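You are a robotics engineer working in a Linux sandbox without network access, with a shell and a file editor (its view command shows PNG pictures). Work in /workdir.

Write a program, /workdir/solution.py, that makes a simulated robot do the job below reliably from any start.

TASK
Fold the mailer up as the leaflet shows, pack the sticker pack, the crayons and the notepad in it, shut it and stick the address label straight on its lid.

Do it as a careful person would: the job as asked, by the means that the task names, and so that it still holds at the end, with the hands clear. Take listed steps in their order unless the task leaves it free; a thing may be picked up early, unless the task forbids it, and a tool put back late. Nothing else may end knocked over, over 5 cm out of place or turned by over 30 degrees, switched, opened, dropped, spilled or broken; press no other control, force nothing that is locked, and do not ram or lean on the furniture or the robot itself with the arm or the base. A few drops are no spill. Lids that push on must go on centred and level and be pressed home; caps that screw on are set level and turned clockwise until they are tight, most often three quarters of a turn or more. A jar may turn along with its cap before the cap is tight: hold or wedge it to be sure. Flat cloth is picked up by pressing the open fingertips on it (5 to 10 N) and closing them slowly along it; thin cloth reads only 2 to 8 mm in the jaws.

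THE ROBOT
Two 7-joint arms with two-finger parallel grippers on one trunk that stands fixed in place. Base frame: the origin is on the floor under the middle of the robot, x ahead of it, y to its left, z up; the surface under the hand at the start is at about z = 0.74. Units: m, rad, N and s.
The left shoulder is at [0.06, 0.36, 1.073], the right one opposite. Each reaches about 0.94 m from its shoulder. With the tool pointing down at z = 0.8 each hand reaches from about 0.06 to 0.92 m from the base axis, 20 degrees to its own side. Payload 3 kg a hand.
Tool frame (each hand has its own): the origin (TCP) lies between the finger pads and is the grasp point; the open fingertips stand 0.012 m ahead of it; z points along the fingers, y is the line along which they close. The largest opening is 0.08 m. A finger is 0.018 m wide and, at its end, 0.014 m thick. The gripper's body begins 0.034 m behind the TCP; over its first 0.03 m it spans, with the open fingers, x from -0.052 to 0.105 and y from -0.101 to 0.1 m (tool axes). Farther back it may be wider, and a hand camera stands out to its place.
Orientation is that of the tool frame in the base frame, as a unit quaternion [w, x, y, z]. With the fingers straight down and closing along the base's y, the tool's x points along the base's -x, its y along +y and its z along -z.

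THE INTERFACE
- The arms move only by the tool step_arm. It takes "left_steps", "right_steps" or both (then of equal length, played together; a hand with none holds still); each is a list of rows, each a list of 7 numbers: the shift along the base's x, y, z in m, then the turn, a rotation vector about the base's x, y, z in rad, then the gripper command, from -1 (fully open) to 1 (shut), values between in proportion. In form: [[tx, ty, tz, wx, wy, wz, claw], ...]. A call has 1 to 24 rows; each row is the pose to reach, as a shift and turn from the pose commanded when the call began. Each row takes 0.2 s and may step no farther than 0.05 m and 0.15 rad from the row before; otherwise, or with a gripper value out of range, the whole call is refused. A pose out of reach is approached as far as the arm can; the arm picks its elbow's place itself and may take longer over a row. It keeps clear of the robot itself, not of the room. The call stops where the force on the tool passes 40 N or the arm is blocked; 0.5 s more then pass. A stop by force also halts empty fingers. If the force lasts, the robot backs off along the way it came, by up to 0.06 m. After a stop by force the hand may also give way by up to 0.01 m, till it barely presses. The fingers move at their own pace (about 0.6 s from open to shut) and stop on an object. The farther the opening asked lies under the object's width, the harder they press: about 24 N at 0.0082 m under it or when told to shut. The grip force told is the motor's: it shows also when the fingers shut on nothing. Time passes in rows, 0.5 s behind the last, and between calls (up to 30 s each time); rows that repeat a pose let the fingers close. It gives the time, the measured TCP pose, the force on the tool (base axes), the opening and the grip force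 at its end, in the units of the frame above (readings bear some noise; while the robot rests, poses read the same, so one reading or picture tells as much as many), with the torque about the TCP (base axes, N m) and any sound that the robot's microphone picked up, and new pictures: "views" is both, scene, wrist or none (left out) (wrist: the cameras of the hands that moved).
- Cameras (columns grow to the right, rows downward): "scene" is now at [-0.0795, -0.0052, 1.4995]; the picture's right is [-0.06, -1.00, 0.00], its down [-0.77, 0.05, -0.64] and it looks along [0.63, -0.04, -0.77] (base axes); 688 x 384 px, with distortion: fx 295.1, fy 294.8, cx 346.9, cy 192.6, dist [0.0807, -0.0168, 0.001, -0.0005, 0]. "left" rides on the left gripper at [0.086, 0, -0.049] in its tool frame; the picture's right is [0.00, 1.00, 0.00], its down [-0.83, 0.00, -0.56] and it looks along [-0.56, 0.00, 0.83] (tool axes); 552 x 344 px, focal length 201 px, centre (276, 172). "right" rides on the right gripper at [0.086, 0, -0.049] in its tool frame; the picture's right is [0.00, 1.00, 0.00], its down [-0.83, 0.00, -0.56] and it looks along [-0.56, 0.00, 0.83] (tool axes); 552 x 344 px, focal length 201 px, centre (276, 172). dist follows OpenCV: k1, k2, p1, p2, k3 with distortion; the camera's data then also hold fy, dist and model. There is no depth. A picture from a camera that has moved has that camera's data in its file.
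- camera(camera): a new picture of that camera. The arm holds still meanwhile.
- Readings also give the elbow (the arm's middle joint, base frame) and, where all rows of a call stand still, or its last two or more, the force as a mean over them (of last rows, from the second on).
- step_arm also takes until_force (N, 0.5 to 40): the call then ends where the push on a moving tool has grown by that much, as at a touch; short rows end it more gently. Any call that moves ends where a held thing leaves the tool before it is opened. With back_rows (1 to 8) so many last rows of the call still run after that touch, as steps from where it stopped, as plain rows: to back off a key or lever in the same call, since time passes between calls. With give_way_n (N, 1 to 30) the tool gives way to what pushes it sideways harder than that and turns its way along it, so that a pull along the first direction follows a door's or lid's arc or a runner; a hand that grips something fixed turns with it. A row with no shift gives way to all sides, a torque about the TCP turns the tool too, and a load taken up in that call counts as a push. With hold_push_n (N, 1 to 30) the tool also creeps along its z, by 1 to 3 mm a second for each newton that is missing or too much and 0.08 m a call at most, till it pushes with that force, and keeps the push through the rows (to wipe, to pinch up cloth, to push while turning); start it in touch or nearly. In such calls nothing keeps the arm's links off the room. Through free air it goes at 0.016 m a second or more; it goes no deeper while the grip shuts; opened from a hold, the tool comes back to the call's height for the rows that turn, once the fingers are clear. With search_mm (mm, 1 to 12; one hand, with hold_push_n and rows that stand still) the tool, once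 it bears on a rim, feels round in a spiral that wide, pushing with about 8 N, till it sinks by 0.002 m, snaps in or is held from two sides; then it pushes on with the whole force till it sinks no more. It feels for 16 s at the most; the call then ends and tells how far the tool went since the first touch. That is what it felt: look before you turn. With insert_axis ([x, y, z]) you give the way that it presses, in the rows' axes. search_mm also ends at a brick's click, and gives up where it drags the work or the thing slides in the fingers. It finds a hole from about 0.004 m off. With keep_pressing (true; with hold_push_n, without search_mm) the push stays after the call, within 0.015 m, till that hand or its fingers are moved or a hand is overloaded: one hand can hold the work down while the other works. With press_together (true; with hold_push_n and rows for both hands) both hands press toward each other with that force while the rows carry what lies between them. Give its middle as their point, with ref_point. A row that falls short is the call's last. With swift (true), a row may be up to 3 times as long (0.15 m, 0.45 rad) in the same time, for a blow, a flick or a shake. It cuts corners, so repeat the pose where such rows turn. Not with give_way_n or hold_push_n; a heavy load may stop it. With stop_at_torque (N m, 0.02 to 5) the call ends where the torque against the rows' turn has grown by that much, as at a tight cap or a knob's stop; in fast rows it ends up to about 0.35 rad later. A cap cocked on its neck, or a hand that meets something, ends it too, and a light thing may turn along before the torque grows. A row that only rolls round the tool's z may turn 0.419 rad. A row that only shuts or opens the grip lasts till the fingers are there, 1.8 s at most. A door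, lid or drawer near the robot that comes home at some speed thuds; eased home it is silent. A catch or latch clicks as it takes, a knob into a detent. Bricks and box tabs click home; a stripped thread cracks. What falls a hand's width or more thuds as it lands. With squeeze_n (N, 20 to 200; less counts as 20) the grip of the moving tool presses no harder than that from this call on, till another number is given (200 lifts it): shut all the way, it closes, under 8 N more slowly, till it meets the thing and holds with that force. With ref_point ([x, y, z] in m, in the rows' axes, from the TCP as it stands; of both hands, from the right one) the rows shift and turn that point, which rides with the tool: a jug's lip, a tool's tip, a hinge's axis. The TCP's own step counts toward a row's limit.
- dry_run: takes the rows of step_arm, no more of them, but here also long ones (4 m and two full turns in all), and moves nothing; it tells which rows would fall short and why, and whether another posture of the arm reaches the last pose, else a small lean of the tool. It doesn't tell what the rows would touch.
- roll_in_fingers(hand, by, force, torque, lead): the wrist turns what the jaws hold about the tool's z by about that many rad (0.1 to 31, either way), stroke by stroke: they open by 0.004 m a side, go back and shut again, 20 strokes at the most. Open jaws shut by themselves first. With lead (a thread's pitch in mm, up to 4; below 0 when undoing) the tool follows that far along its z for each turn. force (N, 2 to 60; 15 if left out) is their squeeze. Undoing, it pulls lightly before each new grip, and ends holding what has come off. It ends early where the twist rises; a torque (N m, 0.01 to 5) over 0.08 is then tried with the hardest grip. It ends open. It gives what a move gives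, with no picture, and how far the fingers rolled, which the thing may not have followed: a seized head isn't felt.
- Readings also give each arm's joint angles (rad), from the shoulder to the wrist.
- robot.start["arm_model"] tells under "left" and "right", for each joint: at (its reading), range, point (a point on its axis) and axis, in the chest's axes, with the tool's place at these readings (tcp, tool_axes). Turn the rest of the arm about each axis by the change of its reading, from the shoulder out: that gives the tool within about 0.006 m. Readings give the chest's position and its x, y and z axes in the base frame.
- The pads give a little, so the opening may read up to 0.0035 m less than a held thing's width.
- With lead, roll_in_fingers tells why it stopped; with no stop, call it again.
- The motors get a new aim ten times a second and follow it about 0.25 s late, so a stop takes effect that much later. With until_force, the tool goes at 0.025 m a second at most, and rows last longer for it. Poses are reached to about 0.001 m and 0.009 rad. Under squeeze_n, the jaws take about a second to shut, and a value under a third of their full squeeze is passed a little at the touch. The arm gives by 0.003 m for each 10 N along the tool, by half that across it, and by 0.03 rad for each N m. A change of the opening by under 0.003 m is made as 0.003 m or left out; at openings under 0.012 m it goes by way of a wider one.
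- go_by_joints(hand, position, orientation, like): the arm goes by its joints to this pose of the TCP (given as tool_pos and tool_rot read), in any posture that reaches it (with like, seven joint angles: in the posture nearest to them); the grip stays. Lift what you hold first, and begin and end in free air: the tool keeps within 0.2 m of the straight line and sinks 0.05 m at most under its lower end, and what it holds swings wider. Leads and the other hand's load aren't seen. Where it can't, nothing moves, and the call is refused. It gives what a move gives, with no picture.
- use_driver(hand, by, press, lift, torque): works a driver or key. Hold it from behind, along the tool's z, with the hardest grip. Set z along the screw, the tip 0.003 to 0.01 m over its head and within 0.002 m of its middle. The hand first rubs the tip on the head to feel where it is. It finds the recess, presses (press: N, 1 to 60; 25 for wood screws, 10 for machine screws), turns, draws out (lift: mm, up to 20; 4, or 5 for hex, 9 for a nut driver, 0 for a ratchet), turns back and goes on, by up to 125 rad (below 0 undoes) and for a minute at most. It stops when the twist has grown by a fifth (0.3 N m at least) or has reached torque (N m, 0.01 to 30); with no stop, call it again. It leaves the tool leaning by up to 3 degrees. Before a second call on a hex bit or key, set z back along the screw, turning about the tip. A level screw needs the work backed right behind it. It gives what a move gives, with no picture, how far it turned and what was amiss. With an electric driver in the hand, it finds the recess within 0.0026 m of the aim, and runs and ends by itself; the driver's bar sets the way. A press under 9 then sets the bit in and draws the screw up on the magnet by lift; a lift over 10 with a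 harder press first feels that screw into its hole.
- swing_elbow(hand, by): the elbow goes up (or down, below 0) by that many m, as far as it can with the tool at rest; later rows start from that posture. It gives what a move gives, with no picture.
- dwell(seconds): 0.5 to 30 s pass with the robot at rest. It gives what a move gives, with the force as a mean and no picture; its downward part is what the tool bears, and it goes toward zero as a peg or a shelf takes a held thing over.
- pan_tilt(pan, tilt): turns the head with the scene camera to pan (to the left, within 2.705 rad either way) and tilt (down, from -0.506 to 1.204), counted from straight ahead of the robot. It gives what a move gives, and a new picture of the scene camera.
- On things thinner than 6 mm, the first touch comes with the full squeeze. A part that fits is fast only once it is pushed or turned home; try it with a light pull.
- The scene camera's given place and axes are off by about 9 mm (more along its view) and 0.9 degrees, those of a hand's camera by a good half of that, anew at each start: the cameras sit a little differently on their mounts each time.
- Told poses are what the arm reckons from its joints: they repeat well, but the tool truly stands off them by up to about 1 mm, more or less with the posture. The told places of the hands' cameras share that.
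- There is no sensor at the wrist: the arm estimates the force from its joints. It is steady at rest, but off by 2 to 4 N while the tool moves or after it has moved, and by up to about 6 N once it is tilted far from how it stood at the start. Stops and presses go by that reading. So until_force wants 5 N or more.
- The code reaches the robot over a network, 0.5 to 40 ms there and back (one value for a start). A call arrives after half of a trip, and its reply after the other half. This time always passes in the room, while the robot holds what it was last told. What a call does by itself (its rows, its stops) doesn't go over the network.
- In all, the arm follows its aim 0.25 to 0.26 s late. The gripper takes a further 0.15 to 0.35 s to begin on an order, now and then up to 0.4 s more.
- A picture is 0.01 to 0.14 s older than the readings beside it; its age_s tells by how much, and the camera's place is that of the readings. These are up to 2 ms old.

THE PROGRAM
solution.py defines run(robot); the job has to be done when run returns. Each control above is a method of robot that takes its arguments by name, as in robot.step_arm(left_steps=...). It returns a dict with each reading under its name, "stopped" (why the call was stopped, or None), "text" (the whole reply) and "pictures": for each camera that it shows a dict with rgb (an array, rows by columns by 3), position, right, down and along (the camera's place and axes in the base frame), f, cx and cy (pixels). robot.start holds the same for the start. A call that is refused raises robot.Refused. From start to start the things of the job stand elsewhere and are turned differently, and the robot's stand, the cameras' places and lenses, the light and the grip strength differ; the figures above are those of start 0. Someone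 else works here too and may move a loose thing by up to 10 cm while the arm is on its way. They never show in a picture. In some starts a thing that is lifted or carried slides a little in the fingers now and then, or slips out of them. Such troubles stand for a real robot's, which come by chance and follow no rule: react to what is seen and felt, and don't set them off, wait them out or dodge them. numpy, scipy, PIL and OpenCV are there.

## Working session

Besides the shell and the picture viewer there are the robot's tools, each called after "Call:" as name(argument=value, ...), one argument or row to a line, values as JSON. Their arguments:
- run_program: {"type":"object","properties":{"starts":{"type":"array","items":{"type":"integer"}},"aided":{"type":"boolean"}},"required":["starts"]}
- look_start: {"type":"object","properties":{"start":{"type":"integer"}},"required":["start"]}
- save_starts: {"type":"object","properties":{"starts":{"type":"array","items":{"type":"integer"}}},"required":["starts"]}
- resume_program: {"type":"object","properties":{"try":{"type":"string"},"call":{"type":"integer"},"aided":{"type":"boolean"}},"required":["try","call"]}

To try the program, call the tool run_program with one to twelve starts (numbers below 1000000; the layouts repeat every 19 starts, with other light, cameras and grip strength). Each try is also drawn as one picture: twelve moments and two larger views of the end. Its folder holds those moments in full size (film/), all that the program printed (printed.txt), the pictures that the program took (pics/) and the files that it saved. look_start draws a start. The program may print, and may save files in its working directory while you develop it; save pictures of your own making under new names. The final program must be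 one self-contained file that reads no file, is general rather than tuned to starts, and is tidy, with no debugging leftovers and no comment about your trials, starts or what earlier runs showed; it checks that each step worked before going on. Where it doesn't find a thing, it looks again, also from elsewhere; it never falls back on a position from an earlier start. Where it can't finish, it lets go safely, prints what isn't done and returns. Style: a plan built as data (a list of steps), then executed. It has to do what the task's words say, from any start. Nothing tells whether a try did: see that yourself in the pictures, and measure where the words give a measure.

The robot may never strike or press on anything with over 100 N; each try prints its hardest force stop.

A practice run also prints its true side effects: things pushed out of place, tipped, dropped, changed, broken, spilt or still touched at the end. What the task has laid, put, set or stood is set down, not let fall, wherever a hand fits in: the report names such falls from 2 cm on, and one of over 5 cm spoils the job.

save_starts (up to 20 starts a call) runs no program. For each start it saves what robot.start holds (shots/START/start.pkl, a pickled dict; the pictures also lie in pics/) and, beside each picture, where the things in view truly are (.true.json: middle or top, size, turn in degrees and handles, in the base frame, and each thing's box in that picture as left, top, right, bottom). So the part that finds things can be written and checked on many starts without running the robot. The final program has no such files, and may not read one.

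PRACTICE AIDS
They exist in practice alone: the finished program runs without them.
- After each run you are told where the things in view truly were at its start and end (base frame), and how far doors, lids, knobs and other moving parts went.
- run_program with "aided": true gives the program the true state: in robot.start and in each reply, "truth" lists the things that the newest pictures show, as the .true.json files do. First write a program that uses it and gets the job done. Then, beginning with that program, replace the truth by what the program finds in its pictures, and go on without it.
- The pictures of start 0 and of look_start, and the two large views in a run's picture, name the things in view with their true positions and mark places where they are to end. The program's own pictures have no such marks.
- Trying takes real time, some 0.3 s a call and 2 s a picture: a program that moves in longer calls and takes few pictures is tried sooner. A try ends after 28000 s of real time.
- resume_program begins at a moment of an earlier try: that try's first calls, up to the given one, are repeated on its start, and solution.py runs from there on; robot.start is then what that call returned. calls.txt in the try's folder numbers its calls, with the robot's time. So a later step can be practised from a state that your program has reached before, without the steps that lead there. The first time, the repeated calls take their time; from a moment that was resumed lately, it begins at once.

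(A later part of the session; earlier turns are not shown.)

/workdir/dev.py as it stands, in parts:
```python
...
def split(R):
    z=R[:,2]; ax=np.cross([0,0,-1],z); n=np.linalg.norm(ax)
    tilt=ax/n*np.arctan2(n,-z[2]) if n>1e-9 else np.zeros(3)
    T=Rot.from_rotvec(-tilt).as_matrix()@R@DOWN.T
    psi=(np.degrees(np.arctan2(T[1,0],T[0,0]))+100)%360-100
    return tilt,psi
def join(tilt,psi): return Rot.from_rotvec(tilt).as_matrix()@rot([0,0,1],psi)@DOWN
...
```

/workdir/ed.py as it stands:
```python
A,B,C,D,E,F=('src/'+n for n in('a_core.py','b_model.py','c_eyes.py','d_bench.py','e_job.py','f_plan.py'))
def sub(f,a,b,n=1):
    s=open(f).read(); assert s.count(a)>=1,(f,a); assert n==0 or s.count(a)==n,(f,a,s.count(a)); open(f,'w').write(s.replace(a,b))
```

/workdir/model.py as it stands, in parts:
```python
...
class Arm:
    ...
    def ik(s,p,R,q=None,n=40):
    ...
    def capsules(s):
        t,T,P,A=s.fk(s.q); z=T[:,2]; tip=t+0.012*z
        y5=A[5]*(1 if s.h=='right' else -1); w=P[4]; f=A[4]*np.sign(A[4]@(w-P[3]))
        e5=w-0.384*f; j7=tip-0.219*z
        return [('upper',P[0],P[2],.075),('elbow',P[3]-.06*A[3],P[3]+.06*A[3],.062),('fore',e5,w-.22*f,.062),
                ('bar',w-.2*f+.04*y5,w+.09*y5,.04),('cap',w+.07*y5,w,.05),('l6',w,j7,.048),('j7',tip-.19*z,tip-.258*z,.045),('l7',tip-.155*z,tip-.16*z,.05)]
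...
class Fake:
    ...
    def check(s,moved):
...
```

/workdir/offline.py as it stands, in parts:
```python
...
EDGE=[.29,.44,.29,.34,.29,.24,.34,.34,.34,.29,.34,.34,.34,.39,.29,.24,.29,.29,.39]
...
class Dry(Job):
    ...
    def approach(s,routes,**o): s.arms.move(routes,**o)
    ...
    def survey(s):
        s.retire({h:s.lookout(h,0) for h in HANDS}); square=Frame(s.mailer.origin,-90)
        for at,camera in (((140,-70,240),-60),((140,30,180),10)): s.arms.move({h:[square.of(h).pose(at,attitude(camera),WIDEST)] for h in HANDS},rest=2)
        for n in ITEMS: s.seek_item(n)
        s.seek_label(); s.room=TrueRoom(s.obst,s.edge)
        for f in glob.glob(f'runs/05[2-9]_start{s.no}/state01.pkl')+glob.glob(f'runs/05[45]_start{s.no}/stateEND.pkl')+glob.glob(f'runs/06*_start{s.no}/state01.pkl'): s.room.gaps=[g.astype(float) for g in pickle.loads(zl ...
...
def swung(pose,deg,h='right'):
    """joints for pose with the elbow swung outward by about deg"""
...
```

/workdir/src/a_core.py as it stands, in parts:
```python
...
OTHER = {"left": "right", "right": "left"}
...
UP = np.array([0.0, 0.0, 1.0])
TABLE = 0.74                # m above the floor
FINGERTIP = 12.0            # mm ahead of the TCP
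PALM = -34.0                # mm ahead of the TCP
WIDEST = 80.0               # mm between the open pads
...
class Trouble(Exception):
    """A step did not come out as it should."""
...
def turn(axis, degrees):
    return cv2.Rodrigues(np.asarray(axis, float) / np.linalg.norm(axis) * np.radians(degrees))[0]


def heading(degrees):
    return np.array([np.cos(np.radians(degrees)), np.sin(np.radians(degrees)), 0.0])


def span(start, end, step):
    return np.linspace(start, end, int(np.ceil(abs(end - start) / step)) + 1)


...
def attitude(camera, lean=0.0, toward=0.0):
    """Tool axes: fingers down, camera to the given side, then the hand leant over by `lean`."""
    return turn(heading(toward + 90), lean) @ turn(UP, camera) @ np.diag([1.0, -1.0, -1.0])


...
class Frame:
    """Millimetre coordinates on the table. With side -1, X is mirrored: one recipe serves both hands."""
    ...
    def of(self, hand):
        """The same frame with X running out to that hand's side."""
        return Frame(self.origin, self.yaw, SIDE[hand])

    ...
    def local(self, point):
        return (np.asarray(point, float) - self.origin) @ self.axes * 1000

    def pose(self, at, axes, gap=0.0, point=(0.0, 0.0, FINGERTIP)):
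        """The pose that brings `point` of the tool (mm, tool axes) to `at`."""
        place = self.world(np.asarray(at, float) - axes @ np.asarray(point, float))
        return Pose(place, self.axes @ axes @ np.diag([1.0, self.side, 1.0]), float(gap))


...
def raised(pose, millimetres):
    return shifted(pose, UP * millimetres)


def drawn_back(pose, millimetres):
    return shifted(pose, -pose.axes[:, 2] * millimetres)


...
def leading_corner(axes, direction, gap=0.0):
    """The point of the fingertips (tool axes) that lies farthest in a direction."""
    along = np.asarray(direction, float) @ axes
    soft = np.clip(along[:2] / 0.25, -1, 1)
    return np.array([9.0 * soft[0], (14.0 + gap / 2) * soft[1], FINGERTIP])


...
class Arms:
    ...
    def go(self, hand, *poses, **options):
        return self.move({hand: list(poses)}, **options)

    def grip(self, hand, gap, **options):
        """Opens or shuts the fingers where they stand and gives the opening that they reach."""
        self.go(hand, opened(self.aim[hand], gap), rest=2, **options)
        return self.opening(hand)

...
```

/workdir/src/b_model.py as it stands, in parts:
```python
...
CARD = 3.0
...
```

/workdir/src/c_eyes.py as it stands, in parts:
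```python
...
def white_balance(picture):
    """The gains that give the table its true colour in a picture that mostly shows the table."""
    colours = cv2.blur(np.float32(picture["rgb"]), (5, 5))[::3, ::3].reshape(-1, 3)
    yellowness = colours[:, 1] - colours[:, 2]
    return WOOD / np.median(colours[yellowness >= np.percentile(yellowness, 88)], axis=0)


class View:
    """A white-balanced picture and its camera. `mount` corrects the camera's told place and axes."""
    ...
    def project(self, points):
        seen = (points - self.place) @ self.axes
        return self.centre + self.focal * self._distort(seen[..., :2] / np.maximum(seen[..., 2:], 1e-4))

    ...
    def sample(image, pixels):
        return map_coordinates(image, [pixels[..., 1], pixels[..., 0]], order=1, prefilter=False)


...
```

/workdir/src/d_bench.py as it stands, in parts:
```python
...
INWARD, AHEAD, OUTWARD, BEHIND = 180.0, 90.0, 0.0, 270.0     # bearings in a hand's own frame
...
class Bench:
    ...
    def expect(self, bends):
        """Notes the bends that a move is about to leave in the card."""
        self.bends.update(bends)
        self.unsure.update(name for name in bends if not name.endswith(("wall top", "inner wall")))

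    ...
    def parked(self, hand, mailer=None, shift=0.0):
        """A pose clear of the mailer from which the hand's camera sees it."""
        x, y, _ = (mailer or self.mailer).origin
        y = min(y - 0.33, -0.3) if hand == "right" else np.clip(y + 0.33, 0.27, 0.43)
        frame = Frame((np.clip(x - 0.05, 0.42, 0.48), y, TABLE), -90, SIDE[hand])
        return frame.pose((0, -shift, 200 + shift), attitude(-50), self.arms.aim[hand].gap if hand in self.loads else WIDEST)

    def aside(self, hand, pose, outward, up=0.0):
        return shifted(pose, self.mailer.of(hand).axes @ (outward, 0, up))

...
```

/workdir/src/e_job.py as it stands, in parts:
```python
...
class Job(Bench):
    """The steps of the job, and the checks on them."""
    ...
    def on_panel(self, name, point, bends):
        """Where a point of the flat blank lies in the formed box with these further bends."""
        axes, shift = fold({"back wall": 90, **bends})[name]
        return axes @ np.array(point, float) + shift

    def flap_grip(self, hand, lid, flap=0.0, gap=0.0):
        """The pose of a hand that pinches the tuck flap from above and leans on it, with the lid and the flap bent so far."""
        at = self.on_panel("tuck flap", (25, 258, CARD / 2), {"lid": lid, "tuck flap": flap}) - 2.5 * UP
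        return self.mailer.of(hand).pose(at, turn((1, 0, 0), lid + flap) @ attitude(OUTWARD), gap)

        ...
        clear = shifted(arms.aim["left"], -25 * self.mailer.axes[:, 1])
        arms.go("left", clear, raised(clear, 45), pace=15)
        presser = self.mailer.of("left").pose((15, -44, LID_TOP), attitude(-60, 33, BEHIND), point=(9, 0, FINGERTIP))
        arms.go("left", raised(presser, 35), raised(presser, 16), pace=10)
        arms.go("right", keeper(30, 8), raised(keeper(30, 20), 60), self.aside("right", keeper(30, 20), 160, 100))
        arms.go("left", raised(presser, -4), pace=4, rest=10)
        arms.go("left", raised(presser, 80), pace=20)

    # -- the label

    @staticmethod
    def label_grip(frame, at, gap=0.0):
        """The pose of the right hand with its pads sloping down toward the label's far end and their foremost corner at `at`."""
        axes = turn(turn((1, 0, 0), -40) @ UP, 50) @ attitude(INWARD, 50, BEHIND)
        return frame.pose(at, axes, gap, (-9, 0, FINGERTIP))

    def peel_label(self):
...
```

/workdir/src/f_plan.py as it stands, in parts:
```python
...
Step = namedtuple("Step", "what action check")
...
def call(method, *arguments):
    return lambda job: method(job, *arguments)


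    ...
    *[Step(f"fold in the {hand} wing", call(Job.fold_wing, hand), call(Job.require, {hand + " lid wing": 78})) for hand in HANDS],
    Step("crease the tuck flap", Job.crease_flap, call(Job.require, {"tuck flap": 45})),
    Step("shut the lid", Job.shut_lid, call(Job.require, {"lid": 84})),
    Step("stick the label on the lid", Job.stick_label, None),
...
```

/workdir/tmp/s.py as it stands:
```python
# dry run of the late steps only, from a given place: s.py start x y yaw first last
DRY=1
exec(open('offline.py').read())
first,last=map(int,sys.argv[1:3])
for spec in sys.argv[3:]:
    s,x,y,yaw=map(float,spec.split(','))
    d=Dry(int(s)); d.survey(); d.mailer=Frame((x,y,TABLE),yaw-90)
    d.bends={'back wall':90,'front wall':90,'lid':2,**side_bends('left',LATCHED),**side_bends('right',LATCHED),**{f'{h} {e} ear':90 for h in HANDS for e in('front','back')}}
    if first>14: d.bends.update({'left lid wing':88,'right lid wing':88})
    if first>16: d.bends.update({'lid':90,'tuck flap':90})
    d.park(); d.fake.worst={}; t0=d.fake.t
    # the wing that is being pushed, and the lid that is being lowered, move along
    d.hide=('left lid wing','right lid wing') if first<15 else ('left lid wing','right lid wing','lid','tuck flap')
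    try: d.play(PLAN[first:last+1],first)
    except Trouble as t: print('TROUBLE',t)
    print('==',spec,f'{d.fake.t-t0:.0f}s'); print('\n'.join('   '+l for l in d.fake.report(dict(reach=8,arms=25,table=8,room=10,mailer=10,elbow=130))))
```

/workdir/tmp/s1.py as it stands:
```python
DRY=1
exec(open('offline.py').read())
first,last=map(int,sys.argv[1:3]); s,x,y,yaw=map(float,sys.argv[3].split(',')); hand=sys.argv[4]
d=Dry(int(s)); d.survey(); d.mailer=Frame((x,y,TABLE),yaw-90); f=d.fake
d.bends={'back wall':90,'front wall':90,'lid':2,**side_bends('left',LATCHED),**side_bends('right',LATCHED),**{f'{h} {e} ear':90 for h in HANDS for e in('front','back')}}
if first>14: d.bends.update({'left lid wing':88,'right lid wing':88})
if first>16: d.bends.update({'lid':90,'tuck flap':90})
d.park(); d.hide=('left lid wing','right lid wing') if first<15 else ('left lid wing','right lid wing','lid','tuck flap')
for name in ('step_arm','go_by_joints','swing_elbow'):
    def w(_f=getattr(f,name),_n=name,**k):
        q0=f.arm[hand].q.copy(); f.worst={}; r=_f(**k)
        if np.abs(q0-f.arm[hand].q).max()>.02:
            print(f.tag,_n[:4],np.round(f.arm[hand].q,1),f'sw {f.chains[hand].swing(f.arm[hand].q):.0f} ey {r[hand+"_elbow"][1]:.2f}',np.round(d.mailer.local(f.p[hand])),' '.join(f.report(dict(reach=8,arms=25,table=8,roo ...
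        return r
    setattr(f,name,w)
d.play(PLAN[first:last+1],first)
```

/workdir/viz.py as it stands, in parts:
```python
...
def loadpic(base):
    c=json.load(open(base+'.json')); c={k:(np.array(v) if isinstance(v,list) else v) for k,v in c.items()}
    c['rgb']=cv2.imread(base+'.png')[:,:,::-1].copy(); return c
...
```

View /workdir/tmp/a.png

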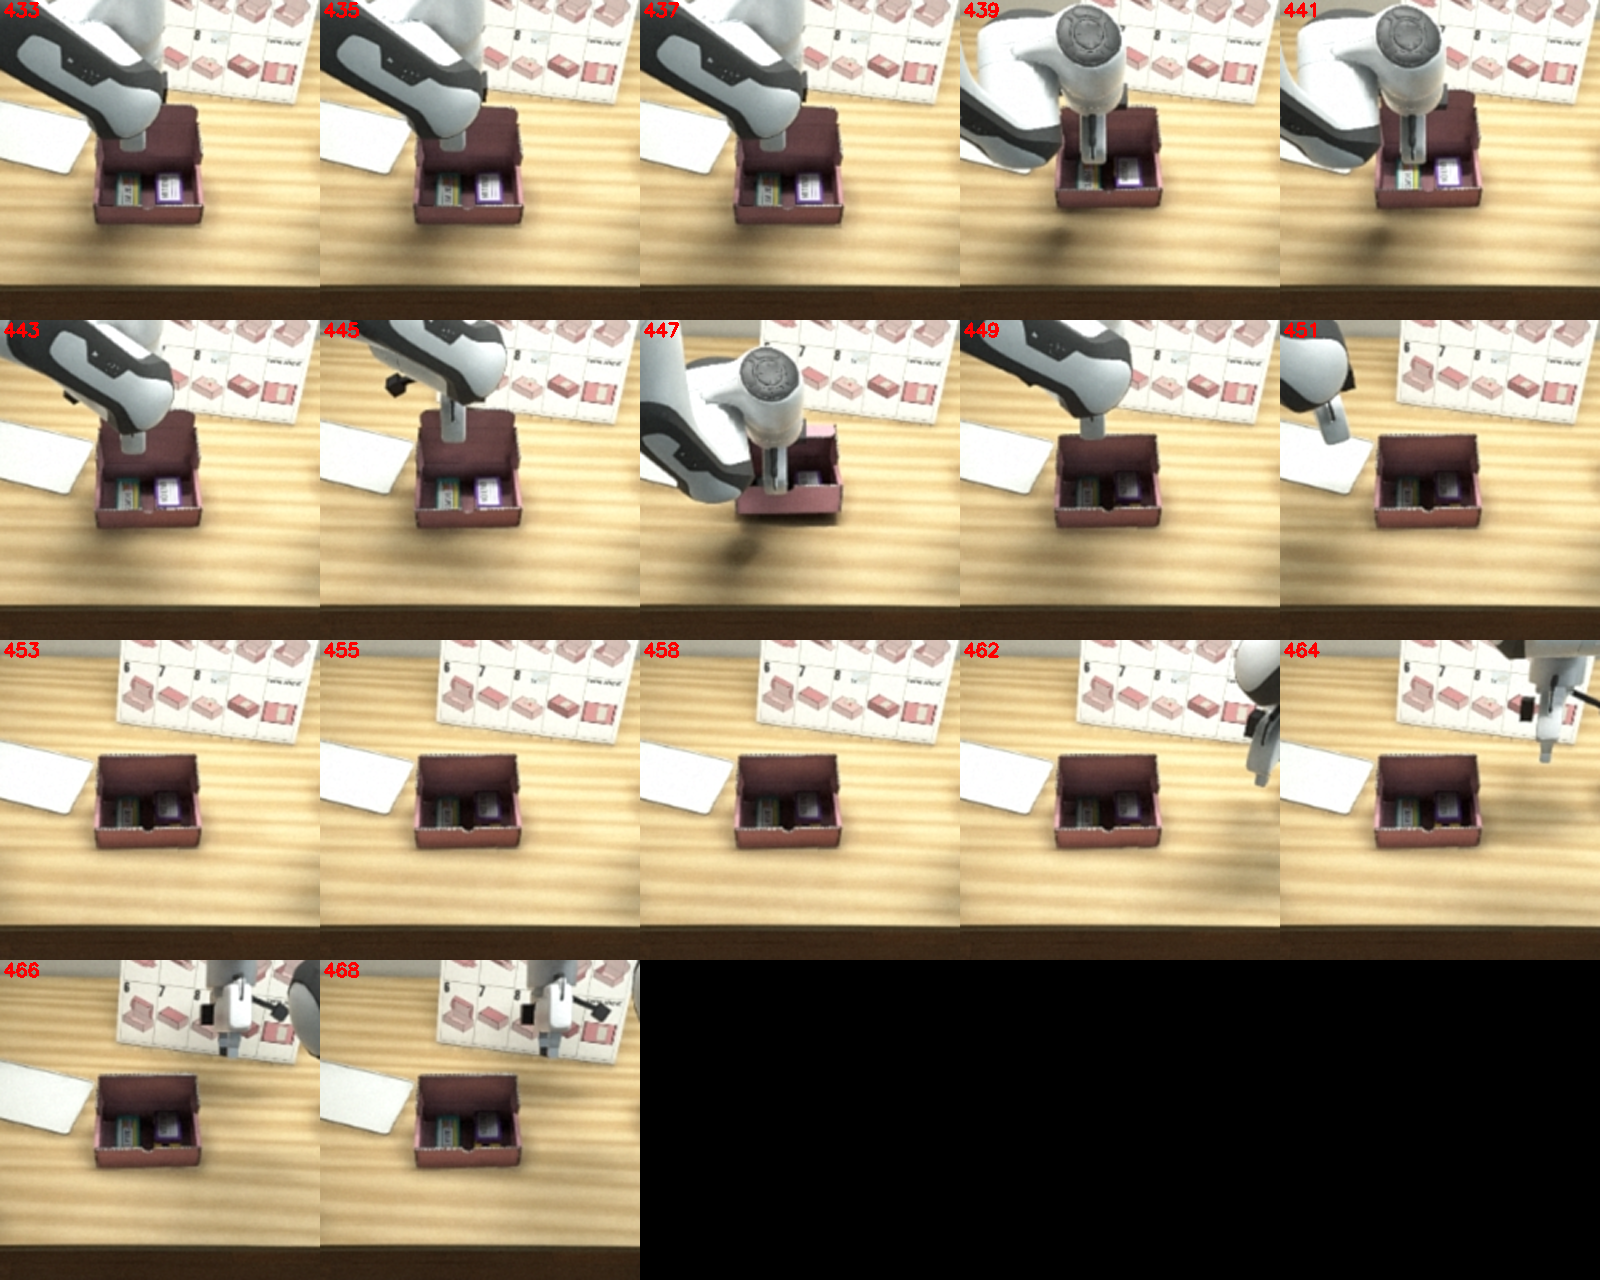

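```bash
cd /workdir && cp src/e_job.py tmp/e_job_061.py && cat > tmp/ed1.py <<'EOF'
exec(open('ed.py').read())
s=open(E).read()
a=s.index("    def flap_grip(self"); b=s.index("    # -- the label")
new='''    def flap_grip(self, hand, lid, gap=0.0):
        """The pose of a hand that pinches the tuck flap and leans on it, with the lid bent so far."""
        at = self.on_panel("tuck flap", (25, 258, CARD / 2), {"lid": lid}) - 2.5 * UP
        return self.mailer.of(hand).pose(at, attitude(OUTWARD, lid, BEHIND), gap)

    def hold_lid(self, hand):
        """Pinches the tuck flap and leans on it: the box is too light to stay where it is by itself."""
        arms, astride = self.arms, raised(self.flap_grip(hand, self.bends["lid"], 50), 2.5)
        self.approach({hand: [raised(arms.aim[hand], 70), drawn_back(astride, 50)]})
        arms.go(hand, astride, pace=20)
        if not 1.0 < arms.grip(hand, 0) < 8.0:
            raise Trouble("the tuck flap is not between the fingers")
        arms.go(hand, raised(arms.aim[hand], -2.5))

    def wing_pusher(self, hand, angle, slack=0.0):
        """The pose of an open hand whose inner finger is behind a lid wing, bent by `angle`."""
        axes = attitude(BEHIND, 30, np.interp(angle, [0, 100], [-10, -38]))
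        at = self.on_panel("right lid wing", (125, 192, -slack), {"lid": self.bends["lid"], "right lid wing": angle})
        return self.mailer.of(hand).pose(at, axes, WIDEST, (leading_corner(axes, heading(-angle - 90))[0], WIDEST / 2 + 14, FINGERTIP))

    def fold_wing(self, hand):
        arms, helper, pusher = self.arms, OTHER[hand], partial(self.wing_pusher, hand)
        self.hold_lid(helper)
        behind = pusher(min(self.bends.get(hand + " lid wing", 0), 60), 14)
        arms.go(hand, self.aside(hand, behind, 60, 40), self.aside(hand, behind, 30), behind)
        self.expect({hand + " lid wing": 89})
        arms.go(hand, *map(pusher, span(0, 171, 12)), pace=10, rest=3)
        clear = pusher(76, 12)
        arms.go(hand, *[pusher(angle, 3) for angle in span(171, 85, 15)], clear, self.aside(hand, clear, 60, 30), pace=20)
        arms.go(helper, raised(arms.aim[helper], 2.5))
        arms.grip(helper, 40)
        arms.go(helper, raised(arms.aim[helper], 45), raised(self.parked(helper), 70))

    def blocker(self, behind=0.0):
        """The pose of the right hand with its fingertips against the back wall."""
        return self.mailer.pose((0, 60 + behind, 48), attitude(AHEAD, 36, AHEAD), 70, (-9, 0, FINGERTIP))

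    def block(self):
        """Sets the right hand behind the box, which would else slide away or tip over."""
        behind = self.blocker(25)
        self.arms.go("right", self.aside("right", behind, 190, 50), self.aside("right", behind, 120, 20), behind)
        self.arms.go("right", self.blocker(), pace=6)

    def unblock(self):
        behind = self.blocker(25)
        self.arms.go("right", behind, self.aside("right", behind, 120, 20), self.aside("right", behind, 190, 70))

    def flap_cage(self, flap, gap=WIDEST):
        """The pose of the left hand whose palm pushes the tuck flap's edge toward the lid's hinge, with the flap bent so far."""
        at = self.on_panel("tuck flap", (25, 283, CARD / 2), {"lid": 38 - flap / 4, "tuck flap": flap})
        return self.mailer.of("left").pose(at, attitude(OUTWARD, 41, BEHIND), gap, (0, np.interp(flap, [50, 100], [0, 15]), PALM))

    def crease_flap(self):
        """A push across the tuck flap would only shut the lid, so the flap is pushed end on till its crease buckles."""
        arms = self.arms
        self.hold_lid("left")
        arms.go("left", *[self.flap_grip("left", lid) for lid in span(self.bends["lid"], 38, 5)], pace=8)
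        self.expect({"lid": 23, "tuck flap": 58})
        self.block()
        arms.grip("left", 12)
        arms.go("left", drawn_back(self.flap_cage(4, 12), 4), pace=8)
        arms.go("left", drawn_back(self.flap_cage(4, 12), -5), pace=2.5)
        arms.grip("left", WIDEST)
        arms.go("left", *map(self.flap_cage, span(36, 110, 10)), pace=5, rest=2)
        arms.go("left", *map(self.flap_cage, span(110, 50, 15)), drawn_back(self.flap_cage(50), 60), pace=15)

    def lid_clamp(self, lid, radius, lean, gap=64.0):
        """The pose of the left hand whose rear fingertip lies on the lid, `radius` mm from its hinge."""
        at = self.on_panel("lid", (25, 117.1 + radius, 0), {"lid": lid})
        return self.mailer.of("left").pose(at, attitude(OUTWARD, lean, BEHIND), gap, (0, -gap / 2, FINGERTIP))

    def shut_lid(self):
        """One finger lowers the lid while the other keeps the tuck flap bent till it is behind the front wall."""
        arms, clamp = self.arms, self.lid_clamp
        self.crease_flap()
        start = clamp(self.bends["lid"] - 6, 98, 20, WIDEST)
        arms.go("left", drawn_back(start, 45), start, pace=20)
        self.expect({"lid": 88, "tuck flap": 90})
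        arms.go("left", *[clamp(lid, 97, 18, WIDEST) for lid in span(self.bends["lid"] * 0 + 20, 52, 8)], clamp(56, 96, 17.2), pace=8)
        for stations in (((56, 91.6, 23.6), (56, 83.1, 27.6)), ((56, 69.8, 25.8),), ((57, 53, 13.3),), ((61, 50.2, 10.5), (65, 49.5, 9.6)), ((69, 50.3, 9.3), (72, 51.5, 7.9))):
            arms.go("left", *[clamp(*station) for station in stations], pace=4, swing=0.05)
        arms.go("left", clamp(72, 52, 8, WIDEST), rest=2)
        arms.go("left", clamp(82, 52, 8, WIDEST), clamp(94, 52, 8, WIDEST), pace=3, rest=5)
        arms.go("left", raised(arms.aim["left"], 70), pace=15)
        self.unblock()

'''
open(E,'w').write(s[:a]+new+s[b:])
sub(F,'''    Step("crease the tuck flap", Job.crease_flap, call(Job.require, {"tuck flap": 45})),\n''','')
EOF
python3 tmp/ed1.py && sed -i 's/first>16/first>15/' tmp/s.py tmp/s1.py && python3 tmp/s.py 13 15 0,0.475,0,0 && python3 tmp/s1.py 15 15 0,0.475,0,0 right && python3 tmp/s1.py 15 15 0,0.475,0,0 left
```

```text
== 0,0.475,0,0 113s
   13: arms 21 (slab/box), mailer 6 (l slab/m tuck flap)
   14: arms 22 (box/slab), mailer 6 (r slab/m tuck flap)
   15: arms -14 (slab/bar), room -34 (r j7/leaflet), mailer -1 (l box/m tuck flap)
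   15>locate: room -7 (r j7/leaflet)
15 step [ 0.3 -0.2 -0.2  2.7 -0.   0.8 -0.9] sw 2 ey -0.37 [309. -28. 195.] 
15 step [ 0.4 -0.  -0.2  2.5  0.   0.8 -1.3] sw 1 ey -0.35 [288.  -6. 178.] 
15 step [ 0.4  0.1 -0.2  2.4  0.1  0.9 -1.7] sw -1 ey -0.33 [267.  17. 162.] 
15 step [ 0.4  0.2 -0.1  2.2  0.1  1.  -2. ] sw -2 ey -0.32 [246.  39. 146.] 
15 step [ 0.3  0.4 -0.1  2.   0.1  1.2 -2.4] sw -2 ey -0.30 [225.  62. 129.] 
15 step [ 0.3  0.5 -0.   1.9  0.1  1.3 -2.7] sw -0 ey -0.30 [204.  84. 113.] 15: room -0 (r j7/leaflet)
15 step [ 0.4  1.   0.1  1.3  0.2  1.4 -2.7] sw 6 ey -0.22 [ 0. 99. 52.] 15: room -33 (r j7/leaflet)
15 step [ 0.4  0.9  0.1  1.4  0.2  1.4 -2.7] sw 6 ey -0.22 [ 0. 74. 52.] 15: room -28 (r j7/leaflet)
15 step [ 0.2  0.6  0.   1.7  0.1  1.4 -2.9] sw 1 ey -0.30 [190.  99. 122.] 15: room -33 (r j7/leaflet)
15>locate step [ 0.3  0.5 -0.   1.9  0.1  1.3 -2.6] sw -1 ey -0.30 [211.  77. 135.] 15>locate: room -7 (r j7/leaflet)
15>locate step [ 0.3  0.3 -0.1  2.1  0.1  1.2 -2.3] sw -2 ey -0.31 [232.  54. 149.] 
15>locate step [ 0.4  0.2 -0.2  2.3  0.1  1.  -1.9] sw -2 ey -0.32 [253.  32. 162.] 
15>locate step [ 0.4  0.  -0.2  2.4  0.1  0.9 -1.5] sw -0 ey -0.34 [274.   9. 175.] 
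15>locate step [ 0.4 -0.1 -0.2  2.6 -0.   0.8 -1.2] sw 1 ey -0.36 [295. -13. 189.] 
15>locate step [ 0.3 -0.3 -0.2  2.7 -0.1  0.7 -0.8] sw 3 ey -0.38 [316. -35. 202.] 
15>locate step [ 0.2 -0.4 -0.2  2.8 -0.1  0.7 -0.5] sw 4 ey -0.38 [330. -50. 211.] 
15 step [ 0.2 -0.3  0.2  2.5  0.   0.9 -0.7] sw -3 ey 0.35 [-194.   -5.  273.] 
15 step [ 0.3  0.1  0.3  2.2 -0.   0.9 -0.9] sw 1 ey 0.31 [-59.  40. 264.] 
15 step [ 0.3  0.1  0.3  2.1 -0.1  0.9 -0.9] sw 3 ey 0.30 [-25.  51. 262.] 
15 step [ 0.3  0.2  0.3  2.1 -0.1  0.8 -0.9] sw 4 ey 0.29 [-25.  53. 212.] 
15 step [ 0.5  0.1  0.2  2.5 -0.9  0.4 -0.1] sw 1 ey 0.30 [-25. -10. 193.] 
15 step [ 0.6  0.1  0.2  2.5 -1.5  0.4  0.5] sw 1 ey 0.29 [-25. -36. 177.] 
15 step [ 0.6  0.1  0.2  2.5 -1.6  0.5  0.6] sw 1 ey 0.28 [-25. -25. 167.] 
15 step [ 0.6  0.1  0.2  2.4 -1.6  0.5  0.6] sw 1 ey 0.28 [-25. -19. 160.] 
15 step [ 0.5  0.3  0.1  2.3 -1.7  0.5  0.7] sw 2 ey 0.26 [-25.  27. 130.] 15: arms 8 (slab/cap)
15 step [ 0.6 -0.   0.2  2.6 -1.5  0.5  0.5] sw -0 ey 0.30 [-25. -58. 195.] 15: arms 8 (slab/cap)
15 step [ 0.5  0.2  0.1  2.4 -0.8  0.3 -0.2] sw 1 ey 0.28 [-25. -10. 151.] 15: arms -15 (slab/bar)
15 step [ 0.6  0.2  0.1  2.5 -0.8  0.3 -0.1] sw 2 ey 0.27 [-25. -54. 116.] 15: arms -3 (slab/bar)
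15 step [ 0.7  0.3 -0.   2.4 -1.4  0.3  0.4] sw -0 ey 0.25 [-25. -44. 102.] 
15 step [ 0.7  0.3 -0.   2.4 -1.3  0.3  0.4] sw -0 ey 0.25 [-25. -33.  96.] 
15 step [ 0.5  0.3  0.2  2.4 -0.7  0.3 -0.2] sw 4 ey 0.27 [-25. -19.  93.] 15: arms 6 (slab/box)
15 step [ 0.4  0.4  0.3  2.4 -0.6  0.3 -0.4] sw 5 ey 0.27 [-25. -19.  88.] 15: arms -4 (slab/box)
15 step [ 0.4  0.4  0.3  2.4 -0.6  0.4 -0.4] sw 6 ey 0.27 [-25. -23.  84.] 15: arms -6 (slab/box)
15 step [ 0.4  0.4  0.3  2.4 -0.6  0.3 -0.4] sw 6 ey 0.27 [-25. -32.  83.] 15: arms 1 (slab/box)
15 step [ 0.4  0.4  0.2  2.4 -0.6  0.3 -0.3] sw 5 ey 0.26 [-25. -35.  63.] 15: arms -2 (slab/box)
15 step [ 0.3  0.2  0.4  2.4 -0.4  0.4 -0.5] sw 5 ey 0.29 [-25. -35. 133.] 15: arms -0 (slab/box)
15>locate go_b [ 0.1 -0.5 -0.2  2.7 -0.1  0.9 -0.7] sw 6 ey 0.38 [-380.  -50.  262.] 
15>locate step [ 0.1 -0.5 -0.2  2.7 -0.1  0.9 -0.7] sw 5 ey 0.38 [-372.  -50.  254.] 15>locate: room -7 (r j7/leaflet)
15>locate step [ 0.1 -0.4 -0.2  2.8 -0.1  0.8 -0.6] sw 5 ey 0.38 [-365.  -50.  247.] 
15>locate step [ 0.2 -0.4 -0.2  2.8 -0.1  0.8 -0.6] sw 4 ey 0.38 [-358.  -50.  240.] 
15>locate step [ 0.2 -0.4 -0.1  2.8 -0.1  0.8 -0.6] sw 4 ey 0.38 [-350.  -50.  232.] 
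15>locate step [ 0.2 -0.4 -0.1  2.8 -0.1  0.8 -0.6] sw 3 ey 0.38 [-342.  -50.  224.] 
15>locate step [ 0.2 -0.4 -0.1  2.8 -0.1  0.7 -0.6] sw 3 ey 0.38 [-335.  -50.  217.] 
```

```bash
cd /workdir && python3 - <<'EOF'
import json,glob
T={t['name']:t for f in glob.glob('shots/0/pics/*.true.json') for t in json.load(open(f))['things']}
print(list(T))
exec(open('vt.py').read())
# top view of the far part of the table for some layouts
ims=[]
for s in range(19):
    p=viz.loadpic(glob.glob(f'shots/{s}/pics/*scene.png')[0][:-4]); v=View('scene',p,np.zeros(6),white_balance(p))
    xs=np.arange(1.05,0.45,-0.003); ys=np.arange(0.45,-0.45,-0.003)
    px=v.project(np.stack(np.broadcast_arrays(xs[:,None],ys,TABLE),-1))
    im=np.ascontiguousarray(np.clip(np.stack([v.sample(v.rgb[...,k],px) for k in (2,1,0)],-1),0,255).astype(np.uint8))
    for x in (0.7,0.8,0.9): r=int((1.05-x)/0.003); cv2.line(im,(0,r),(300,r),(255,0,0) if x!=0.8 else (0,0,255),1)
    cv2.putText(im,f'{s} e{EDGE[s]}',(3,16),0,.6,(0,0,255),2); ims.append(im)
ims.append(ims[0]*0)
cv2.imwrite('tmp/a.png',np.vstack([np.hstack(ims[i:i+5]) for i in range(0,20,5)]))
EOF
```

```text
['mailer', 'sticker pack', 'mailer inside', 'crayons', 'notepad', 'address label', 'order tray', 'mailer left inner wall', 'mailer right wall top', 'mailer right outer wall', 'mailer right back ear', 'mailer right inner wall', 'mailer left wall top', 'mailer right front ear', 'mailer right lid wing', 'label feeder']
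```

View /workdir/tmp/a.png

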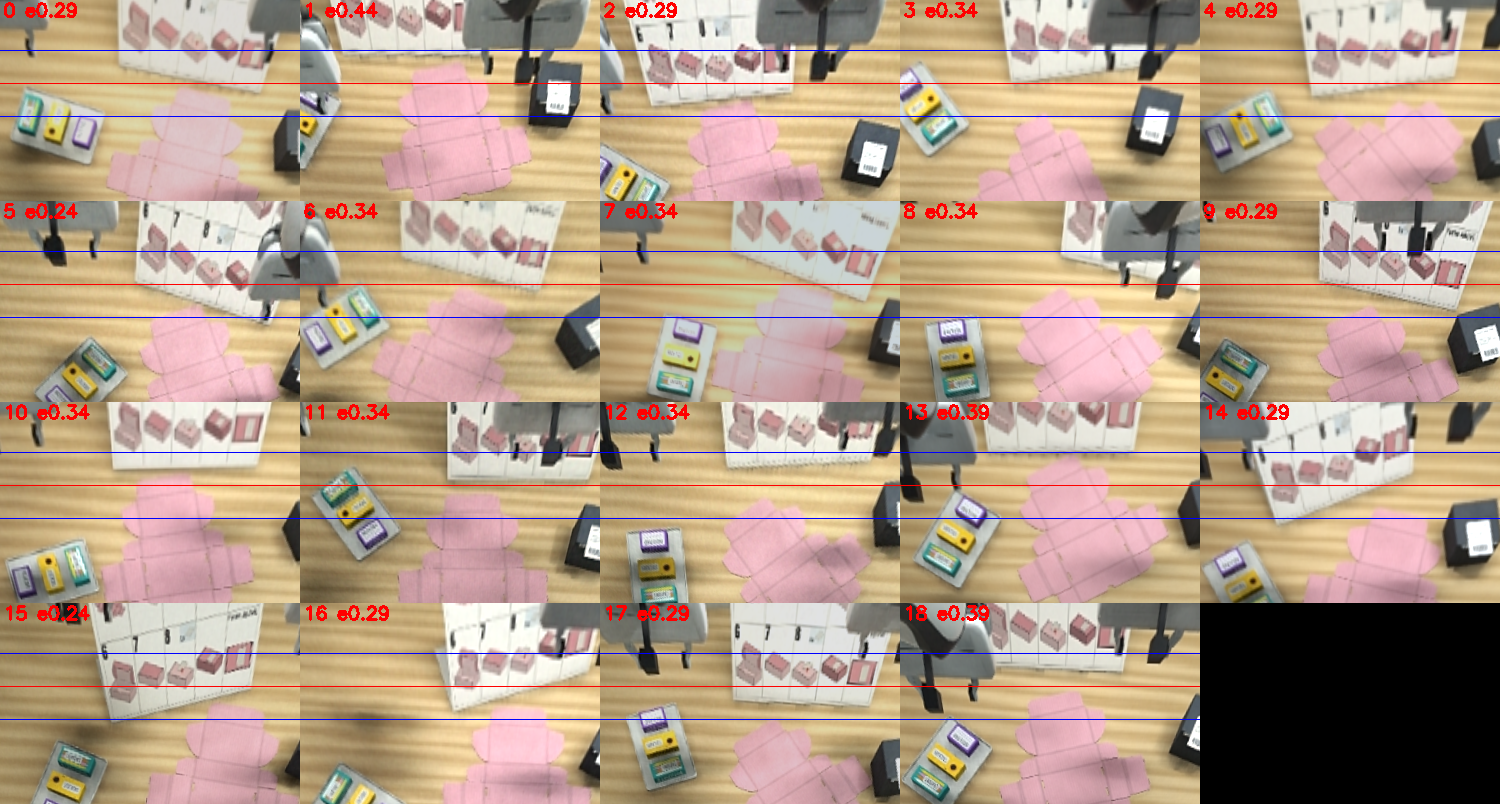

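```bash
cd /workdir && cat > tmp/blk.py <<'EOF'
DRY=1
exec(open('offline.py').read())
import itertools
for x in (0.41,0.50):
  d=Dry(0); d.survey(); d.mailer=Frame((x,0,TABLE),-90); f=d.fake; f.obst=f.obst[-1:]; f.extra=None
  L=[('pinch',d.flap_grip('left',38)),('cage',d.flap_cage(110)),('start',d.lid_clamp(17,98,20,80)),('start41',d.lid_clamp(17,98,36,80)),('40',d.lid_clamp(40,97,24,80)),('56',d.lid_clamp(56,96,17)),('113',d.lid_clamp(57,53,13.3)),('65',d.lid_clamp(65,49.5,9.6)),('94',d.lid_clamp(94,52,8,80))]
  print(x,[n for n,_ in L])
  for a,b,X,z in itertools.product((30,36),(0,15,25),(5,20,35),(42,)):
    ax=turn((0,1,0),b)@attitude(AHEAD,a,AHEAD); p=d.mailer.pose((X,60,z),ax,70,(-9,0,FINGERTIP))
    r=f.arm['right']; r.q,e=r.ik(p.place,p.axes,np.array([.4,.9,.1,1.4,.2,1.4,-2.7]),100); r.q=model.swung(r,f.chains['right'],5); f.p['right'],f.R['right'],f.w['right']=p.place,p.axes,70
    out=[]
    for n,q in L:
        l=f.arm['left']; l.q,e2=l.ik(q.place,q.axes,np.array([.5,.1,.2,2.5,-1.2,.4,.2]),100); l.q=model.swung(l,f.chains['left'],2); f.p['left'],f.R['left'],f.w['left']=q.place,q.axes,q.gap
        f.worst={}; f.tag='x'; f.check(['right']); v,w=f.worst[('x','arms')]; out.append(f'{v:4.0f}{w.split("/")[1][:3]}'+('!' if e2>1e-3 else ''))
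    print(a,b,X,z,' '.join(out),f"table {f.worst[('x','table')][0]:.0f} Ymax {max(d.mailer.local(c[k])[1]+1000*c[3] for c in r.capsules() for k in (1,2)):.0f}",np.round(r.q,1),'!' if e>1e-3 else '')
EOF
python3 tmp/blk.py
```

```text
0.41 ['pinch', 'cage', 'start', 'start41', '40', '56', '113', '65', '94']
30 0 5 42    8cap  -13cap  -23cap    2cap   23cap   24cap   -1box   -7box   -4box table 34 Ymax 242 [ 0.5  0.7  0.1  1.8  0.2  1.1 -2.7] 
30 0 20 42    8cap  -13cap  -22cap    3cap   23cap   25cap    6cap    6box    3box table 34 Ymax 242 [ 0.5  0.7  0.1  1.9  0.2  1.1 -2.7] 
30 0 35 42   10cap  -13cap  -22cap    3cap   24cap   25cap    6cap   12sla   13sla table 34 Ymax 242 [ 0.4  0.6  0.1  1.9  0.2  1.1 -2.7] 
30 15 5 42   20cap   -4cap  -12cap   12cap   33cap   35cap   12cap    4sla    7box table 28 Ymax 242 [ 0.4  0.6  0.2  1.9  0.5  1.  -3. ] 
30 15 20 42   25cap   -0cap   -7cap   15cap   36cap   38cap   10sla    2sla   11sla table 28 Ymax 242 [ 0.4  0.6  0.1  2.   0.5  1.  -3. ] 
30 15 35 42   32cap    7cap    1cap   21cap   41cap   43cap    9sla   -0sla   10sla table 28 Ymax 242 [ 0.4  0.6  0.2  2.   0.5  1.  -3. ] 
30 25 5 42   39cap    9sla    5cap   26cap   48cap   50cap    5sla   -0sla   10sla table 21 Ymax 242 [ 0.4  0.6  0.2  2.   0.6  0.9 -3.2] 
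30 25 20 42   46cap    6sla   14cap   32cap   53cap   50sla    2sla   -1sla   10sla table 21 Ymax 242 [ 0.4  0.6  0.2  2.   0.6  1.  -3.2] 
30 25 35 42   54cap    6sla   24cap   36sla   60cap   50sla    3sla   -1sla   10sla table 21 Ymax 242 [ 0.3  0.6  0.2  2.   0.6  0.9 -3.3] 
36 0 5 42   32cap    3cap   -0bar   21cap   45cap   48cap    9box   -0box    3box table 19 Ymax 264 [ 0.5  0.7  0.1  1.7  0.3  1.2 -2.7] 
36 0 20 42   33cap    3cap    0cap   21cap   45cap   48cap   12box    8box    9box table 19 Ymax 264 [ 0.5  0.7  0.1  1.8  0.3  1.2 -2.7] 
36 0 35 42   34cap    4cap    0cap   21cap   45cap   48cap   19cap   21cap   17box table 19 Ymax 264 [ 0.4  0.7  0.1  1.8  0.2  1.2 -2.7] 
36 15 5 42   43cap   11cap    9cap   30cap   54cap   57cap   21sla   12sla   12box table 14 Ymax 264 [ 0.4  0.7  0.1  1.8  0.5  1.1 -3. ] 
36 15 20 42   47cap   14cap   12cap   33cap   56cap   59cap   19sla   10sla   16sla table 14 Ymax 264 [ 0.4  0.7  0.1  1.9  0.5  1.1 -3. ] 
36 15 35 42   52cap   19cap   18cap   38cap   59cap   63cap   17sla    7sla   14sla table 14 Ymax 264 [ 0.4  0.7  0.2  1.9  0.4  1.1 -3. ] 
36 25 5 42   59cap   17sla   23cap   42cap   65cap   60sla   13sla    6sla   14sla table 12 Ymax 264 [ 0.4  0.7  0.1  1.9  0.6  1.1 -3.2] 
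36 25 20 42   65cap   14sla   29cap   44sla   69cap   58sla   10sla    7sla   14sla table 12 Ymax 264 [ 0.4  0.7  0.1  1.9  0.6  1.1 -3.2] 
36 25 35 42   72cap   12sla   37cap   43sla   70sla   58sla   10sla    6sla   14sla table 12 Ymax 264 [ 0.3  0.7  0.1  1.9  0.6  1.1 -3.2] 
0.5 ['pinch', 'cage', 'start', 'start41', '40', '56', '113', '65', '94']
30 0 5 42    8cap  -13cap  -26bar    3cap   20bar   25cap   -1box   -7box   -4box table 34 Ymax 242 [ 0.4  0.9  0.1  1.4  0.2  1.3 -2.7] 
30 0 20 42    9cap  -13cap  -25bar    3cap   20bar   25cap    6cap    6box    3box table 34 Ymax 242 [ 0.4  0.9  0.1  1.5  0.2  1.3 -2.7] 
30 0 35 42   10cap  -13cap  -25bar    3cap   22bar   25cap    6cap   12sla   13sla table 34 Ymax 242 [ 0.4  0.8  0.1  1.5  0.2  1.3 -2.7] 
30 15 5 42   20cap   -5cap  -12cap   11cap   32cap   34cap   12cap    4sla    7box table 28 Ymax 242 [ 0.4  0.8  0.1  1.6  0.4  1.2 -3. ] 
30 15 20 42   25cap    0cap   -6cap   15cap   35cap   37cap   10sla    2sla   11sla table 28 Ymax 242 [ 0.4  0.8  0.1  1.6  0.4  1.1 -3. ] 
30 15 35 42   33cap    8cap    1bar   21cap   41cap   42cap    9sla   -0sla   10sla table 28 Ymax 242 [ 0.3  0.8  0.1  1.6  0.4  1.1 -3. ] 
30 25 5 42   38cap    9sla    5cap   25cap   46cap   48cap    5sla   -0sla   10sla table 21 Ymax 242 [ 0.4  0.8  0.1  1.6  0.6  1.1 -3.2] 
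30 25 20 42   46cap    6sla   15cap   32cap   52cap   50sla    2sla   -1sla   10sla table 21 Ymax 242 [ 0.3  0.8  0.1  1.6  0.5  1.1 -3.2] 
30 25 35 42   55cap    6sla   25bar   36sla   59cap   50sla    3sla   -1sla   10sla table 21 Ymax 242 [ 0.3  0.8  0.1  1.7  0.5  1.1 -3.2] 
36 0 5 42   22bar    3cap  -12bar   19bar   33bar   41bar    9box   -0box    3box table 19 Ymax 264 [ 0.4  1.   0.1  1.3  0.2  1.4 -2.7] 
36 0 20 42   25bar    3cap  -11bar   21cap   35bar   42bar   12box    8box    9box table 19 Ymax 264 [ 0.4  0.9  0.1  1.4  0.2  1.4 -2.7] 
36 0 35 42   28bar    4cap   -7bar   21cap   38bar   43bar   19cap   21cap   17box table 19 Ymax 264 [ 0.4  0.9  0.1  1.4  0.2  1.4 -2.7] 
36 15 5 42   39bar   10cap    5bar   29cap   49bar   54bar   21sla   12sla   12box table 14 Ymax 264 [ 0.4  0.9  0.1  1.4  0.4  1.3 -3. ] 
36 15 20 42   45bar   14cap   12bar   33cap   55bar   58bar   19sla   10sla   16sla table 14 Ymax 264 [ 0.4  0.9  0.1  1.5  0.4  1.3 -3. ] 
36 15 35 42   51bar   20cap   19cap   38cap   59cap   62cap   17sla    7sla   14sla table 14 Ymax 264 [ 0.3  0.9  0.1  1.5  0.4  1.3 -3. ] 
36 25 5 42   56bar   17sla   22cap   42cap   63cap   60sla   13sla    6sla   14sla table 12 Ymax 264 [ 0.3  0.9  0.1  1.5  0.5  1.3 -3.1] 
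36 25 20 42   63bar   14sla   29cap   44sla   68cap   58sla   10sla    7sla   14sla table 12 Ymax 264 [ 0.3  0.9  0.1  1.5  0.5  1.3 -3.2] 
36 25 35 42   71bar   12sla   38cap   43sla   70sla   58sla   10sla    6sla   14sla table 12 Ymax 264 [ 0.3  0.9  0.1  1.6  0.5  1.3 -3.2] 
```

```bash
cd /workdir && cat > tmp/blk.py <<'EOF'
DRY=1
exec(open('offline.py').read())
import itertools
d=Dry(0); d.survey(); d.mailer=Frame((0.47,0,TABLE),-90); f=d.fake; f.obst=f.obst[-1:]; f.extra=None
def clear(q,a=36,b=15,X=30,z=43):
    ax=turn((0,1,0),b)@attitude(AHEAD,a,AHEAD); p=d.mailer.pose((X,60,z),ax,70,(-9,0,FINGERTIP))
    r=f.arm['right']; r.q,e=r.ik(p.place,p.axes,np.array([.4,.9,.1,1.4,.2,1.4,-2.7]),100); r.q=model.swung(r,f.chains['right'],5); f.p['right'],f.R['right'],f.w['right']=p.place,p.axes,70
    l=f.arm['left']; l.q,e2=l.ik(q.place,q.axes,np.array([.5,.1,.2,2.5,-1.2,.4,.2]),100); l.q=model.swung(l,f.chains['left'],2); f.p['left'],f.R['left'],f.w['left']=q.place,q.axes,q.gap
    f.worst={}; f.tag='x'; f.check(['right']); v,w=f.worst[('x','arms')]; return f'{v:4.0f}{w.split("/")[1][:3]}'+('!' if e2>1e-3 else '')+f' q6={l.q[5]:.2f}'
for G in (64,60,57):
  print(G)
  for lid,flap,along,up in [(52,58,51.3,12),(52,70,51.3,12),(53,85,51.3,11),(54,100,51.3,8),(56,112,48,0),(61,113,42,0),(65,112,37,0),(69,109,32,0),(72,105,27,0)]:
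    b={'lid':lid,'tuck flap':flap}; front=d.on_panel('tuck flap',(0,231.7+along,0),b); hinge=d.on_panel('lid',(0,117.1,0),b); run=turn((1,0,0),lid)[:,2]
    o=front-hinge; r=o@run-np.sqrt(G*G+up*up-(o@o-(o@run)**2)); c=hinge+r*run-front
    lean=np.degrees(np.arctan2(c[2],c[1])+np.arctan2(up,G)); y=turn((1,0,0),lean)[:,1]; q=hinge+r*run
    print('  ',lid,flap,f'r {r:.1f} lean {lean:.1f}','front tip',np.round((q-G*y)[1:]),'outer corner',np.round((q-(G+14)*y)[1:]),'flap tip',np.round(d.on_panel('tuck flap',(0,283,0),b)[1:]),clear(d.lid_clamp(lid,r,lean,G)))
  print('   press',clear(d.lid_clamp(94,r,lean,80)),clear(d.lid_clamp(94,r,18,80)))
EOF
python3 tmp/blk.py
```

```text
64
   52 58 r 95.3 lean 15.4 front tip [-77. 102.] outer corner [-90.  99.] flap tip [-80. 114.]   52cap q6=0.32
   52 70 r 90.9 lean 21.7 front tip [-71.  93.] outer corner [-84.  88.] flap tip [-76. 104.]   62cap q6=0.31
   53 85 r 82.3 lean 26.7 front tip [-63.  82.] outer corner [-76.  75.] flap tip [-68.  91.]   66sla q6=0.34
   54 100 r 69.4 lean 25.3 front tip [-54.  74.] outer corner [-67.  68.] flap tip [-58.  82.]   51sla q6=0.32
   56 112 r 54.1 lean 12.7 front tip [-47.  77.] outer corner [-61.  74.] flap tip [-48.  74.]   17sla q6=0.30
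   61 113 r 50.2 lean 10.5 front tip [-47.  74.] outer corner [-61.  71.] flap tip [-48.  64.]   10sla q6=0.31
   65 112 r 49.5 lean 9.6 front tip [-48.  71.] outer corner [-62.  69.] flap tip [-49.  57.]    8sla q6=0.31
   69 109 r 50.3 lean 9.3 front tip [-51.  69.] outer corner [-64.  66.] flap tip [-51.  49.]    8sla q6=0.31
   72 105 r 51.5 lean 7.9 front tip [-53.  68.] outer corner [-67.  66.] flap tip [-54.  44.]    9sla q6=0.32
   press   14sla q6=0.27   27sla q6=0.25
60
   52 58 r 100.8 lean 19.6 front tip [-76. 103.] outer corner [-89.  98.] flap tip [-80. 114.]   61cap q6=0.32
   52 70 r 97.2 lean 26.8 front tip [-70.  94.] outer corner [-83.  87.] flap tip [-76. 104.]   71cap q6=0.34
   53 85 r 89.5 lean 32.7 front tip [-62.  82.] outer corner [-74.  75.] flap tip [-68.  91.]   77cap q6=0.40
   54 100 r 76.7 lean 31.3 front tip [-53.  75.] outer corner [-65.  67.] flap tip [-58.  82.]   66sla q6=0.38
   56 112 r 60.2 lean 16.9 front tip [-47.  77.] outer corner [-61.  73.] flap tip [-48.  74.]   28sla q6=0.28
   61 113 r 55.5 lean 13.8 front tip [-47.  74.] outer corner [-61.  70.] flap tip [-48.  64.]   19sla q6=0.29
   65 112 r 54.4 lean 12.3 front tip [-48.  71.] outer corner [-62.  68.] flap tip [-49.  57.]   15sla q6=0.29
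   69 109 r 55.0 lean 11.5 front tip [-51.  69.] outer corner [-64.  66.] flap tip [-51.  49.]   14sla q6=0.29
   72 105 r 56.0 lean 9.8 front tip [-53.  68.] outer corner [-67.  66.] flap tip [-54.  44.]   13sla q6=0.30
   press   20sla q6=0.25   31sla q6=0.25
57
   52 58 r 105.1 lean 23.3 front tip [-75. 103.] outer corner [-88.  97.] flap tip [-80. 114.]   68cap q6=0.33
   52 70 r 102.4 lean 31.5 front tip [-69.  94.] outer corner [-81.  87.] flap tip [-76. 104.]   77cap q6=0.39
   53 85 r 95.7 lean 38.6 front tip [-61.  83.] outer corner [-72.  74.] flap tip [-68.  91.]   84box q6=0.49
   54 100 r 83.1 lean 37.3 front tip [-53.  75.] outer corner [-64.  67.] flap tip [-58.  82.]   76sla q6=0.47
   56 112 r 65.1 lean 20.8 front tip [-47.  77.] outer corner [-61.  72.] flap tip [-48.  74.]   38sla q6=0.29
   61 113 r 59.7 lean 16.6 front tip [-47.  74.] outer corner [-61.  70.] flap tip [-48.  64.]   26sla q6=0.28
   65 112 r 58.2 lean 14.6 front tip [-48.  71.] outer corner [-62.  68.] flap tip [-49.  57.]   21sla q6=0.28
   69 109 r 58.6 lean 13.5 front tip [-51.  69.] outer corner [-64.  65.] flap tip [-51.  49.]   19sla q6=0.28
   72 105 r 59.4 lean 11.4 front tip [-53.  68.] outer corner [-67.  65.] flap tip [-54.  44.]   17sla q6=0.29
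   press   26sla q6=0.24   34sla q6=0.25
```

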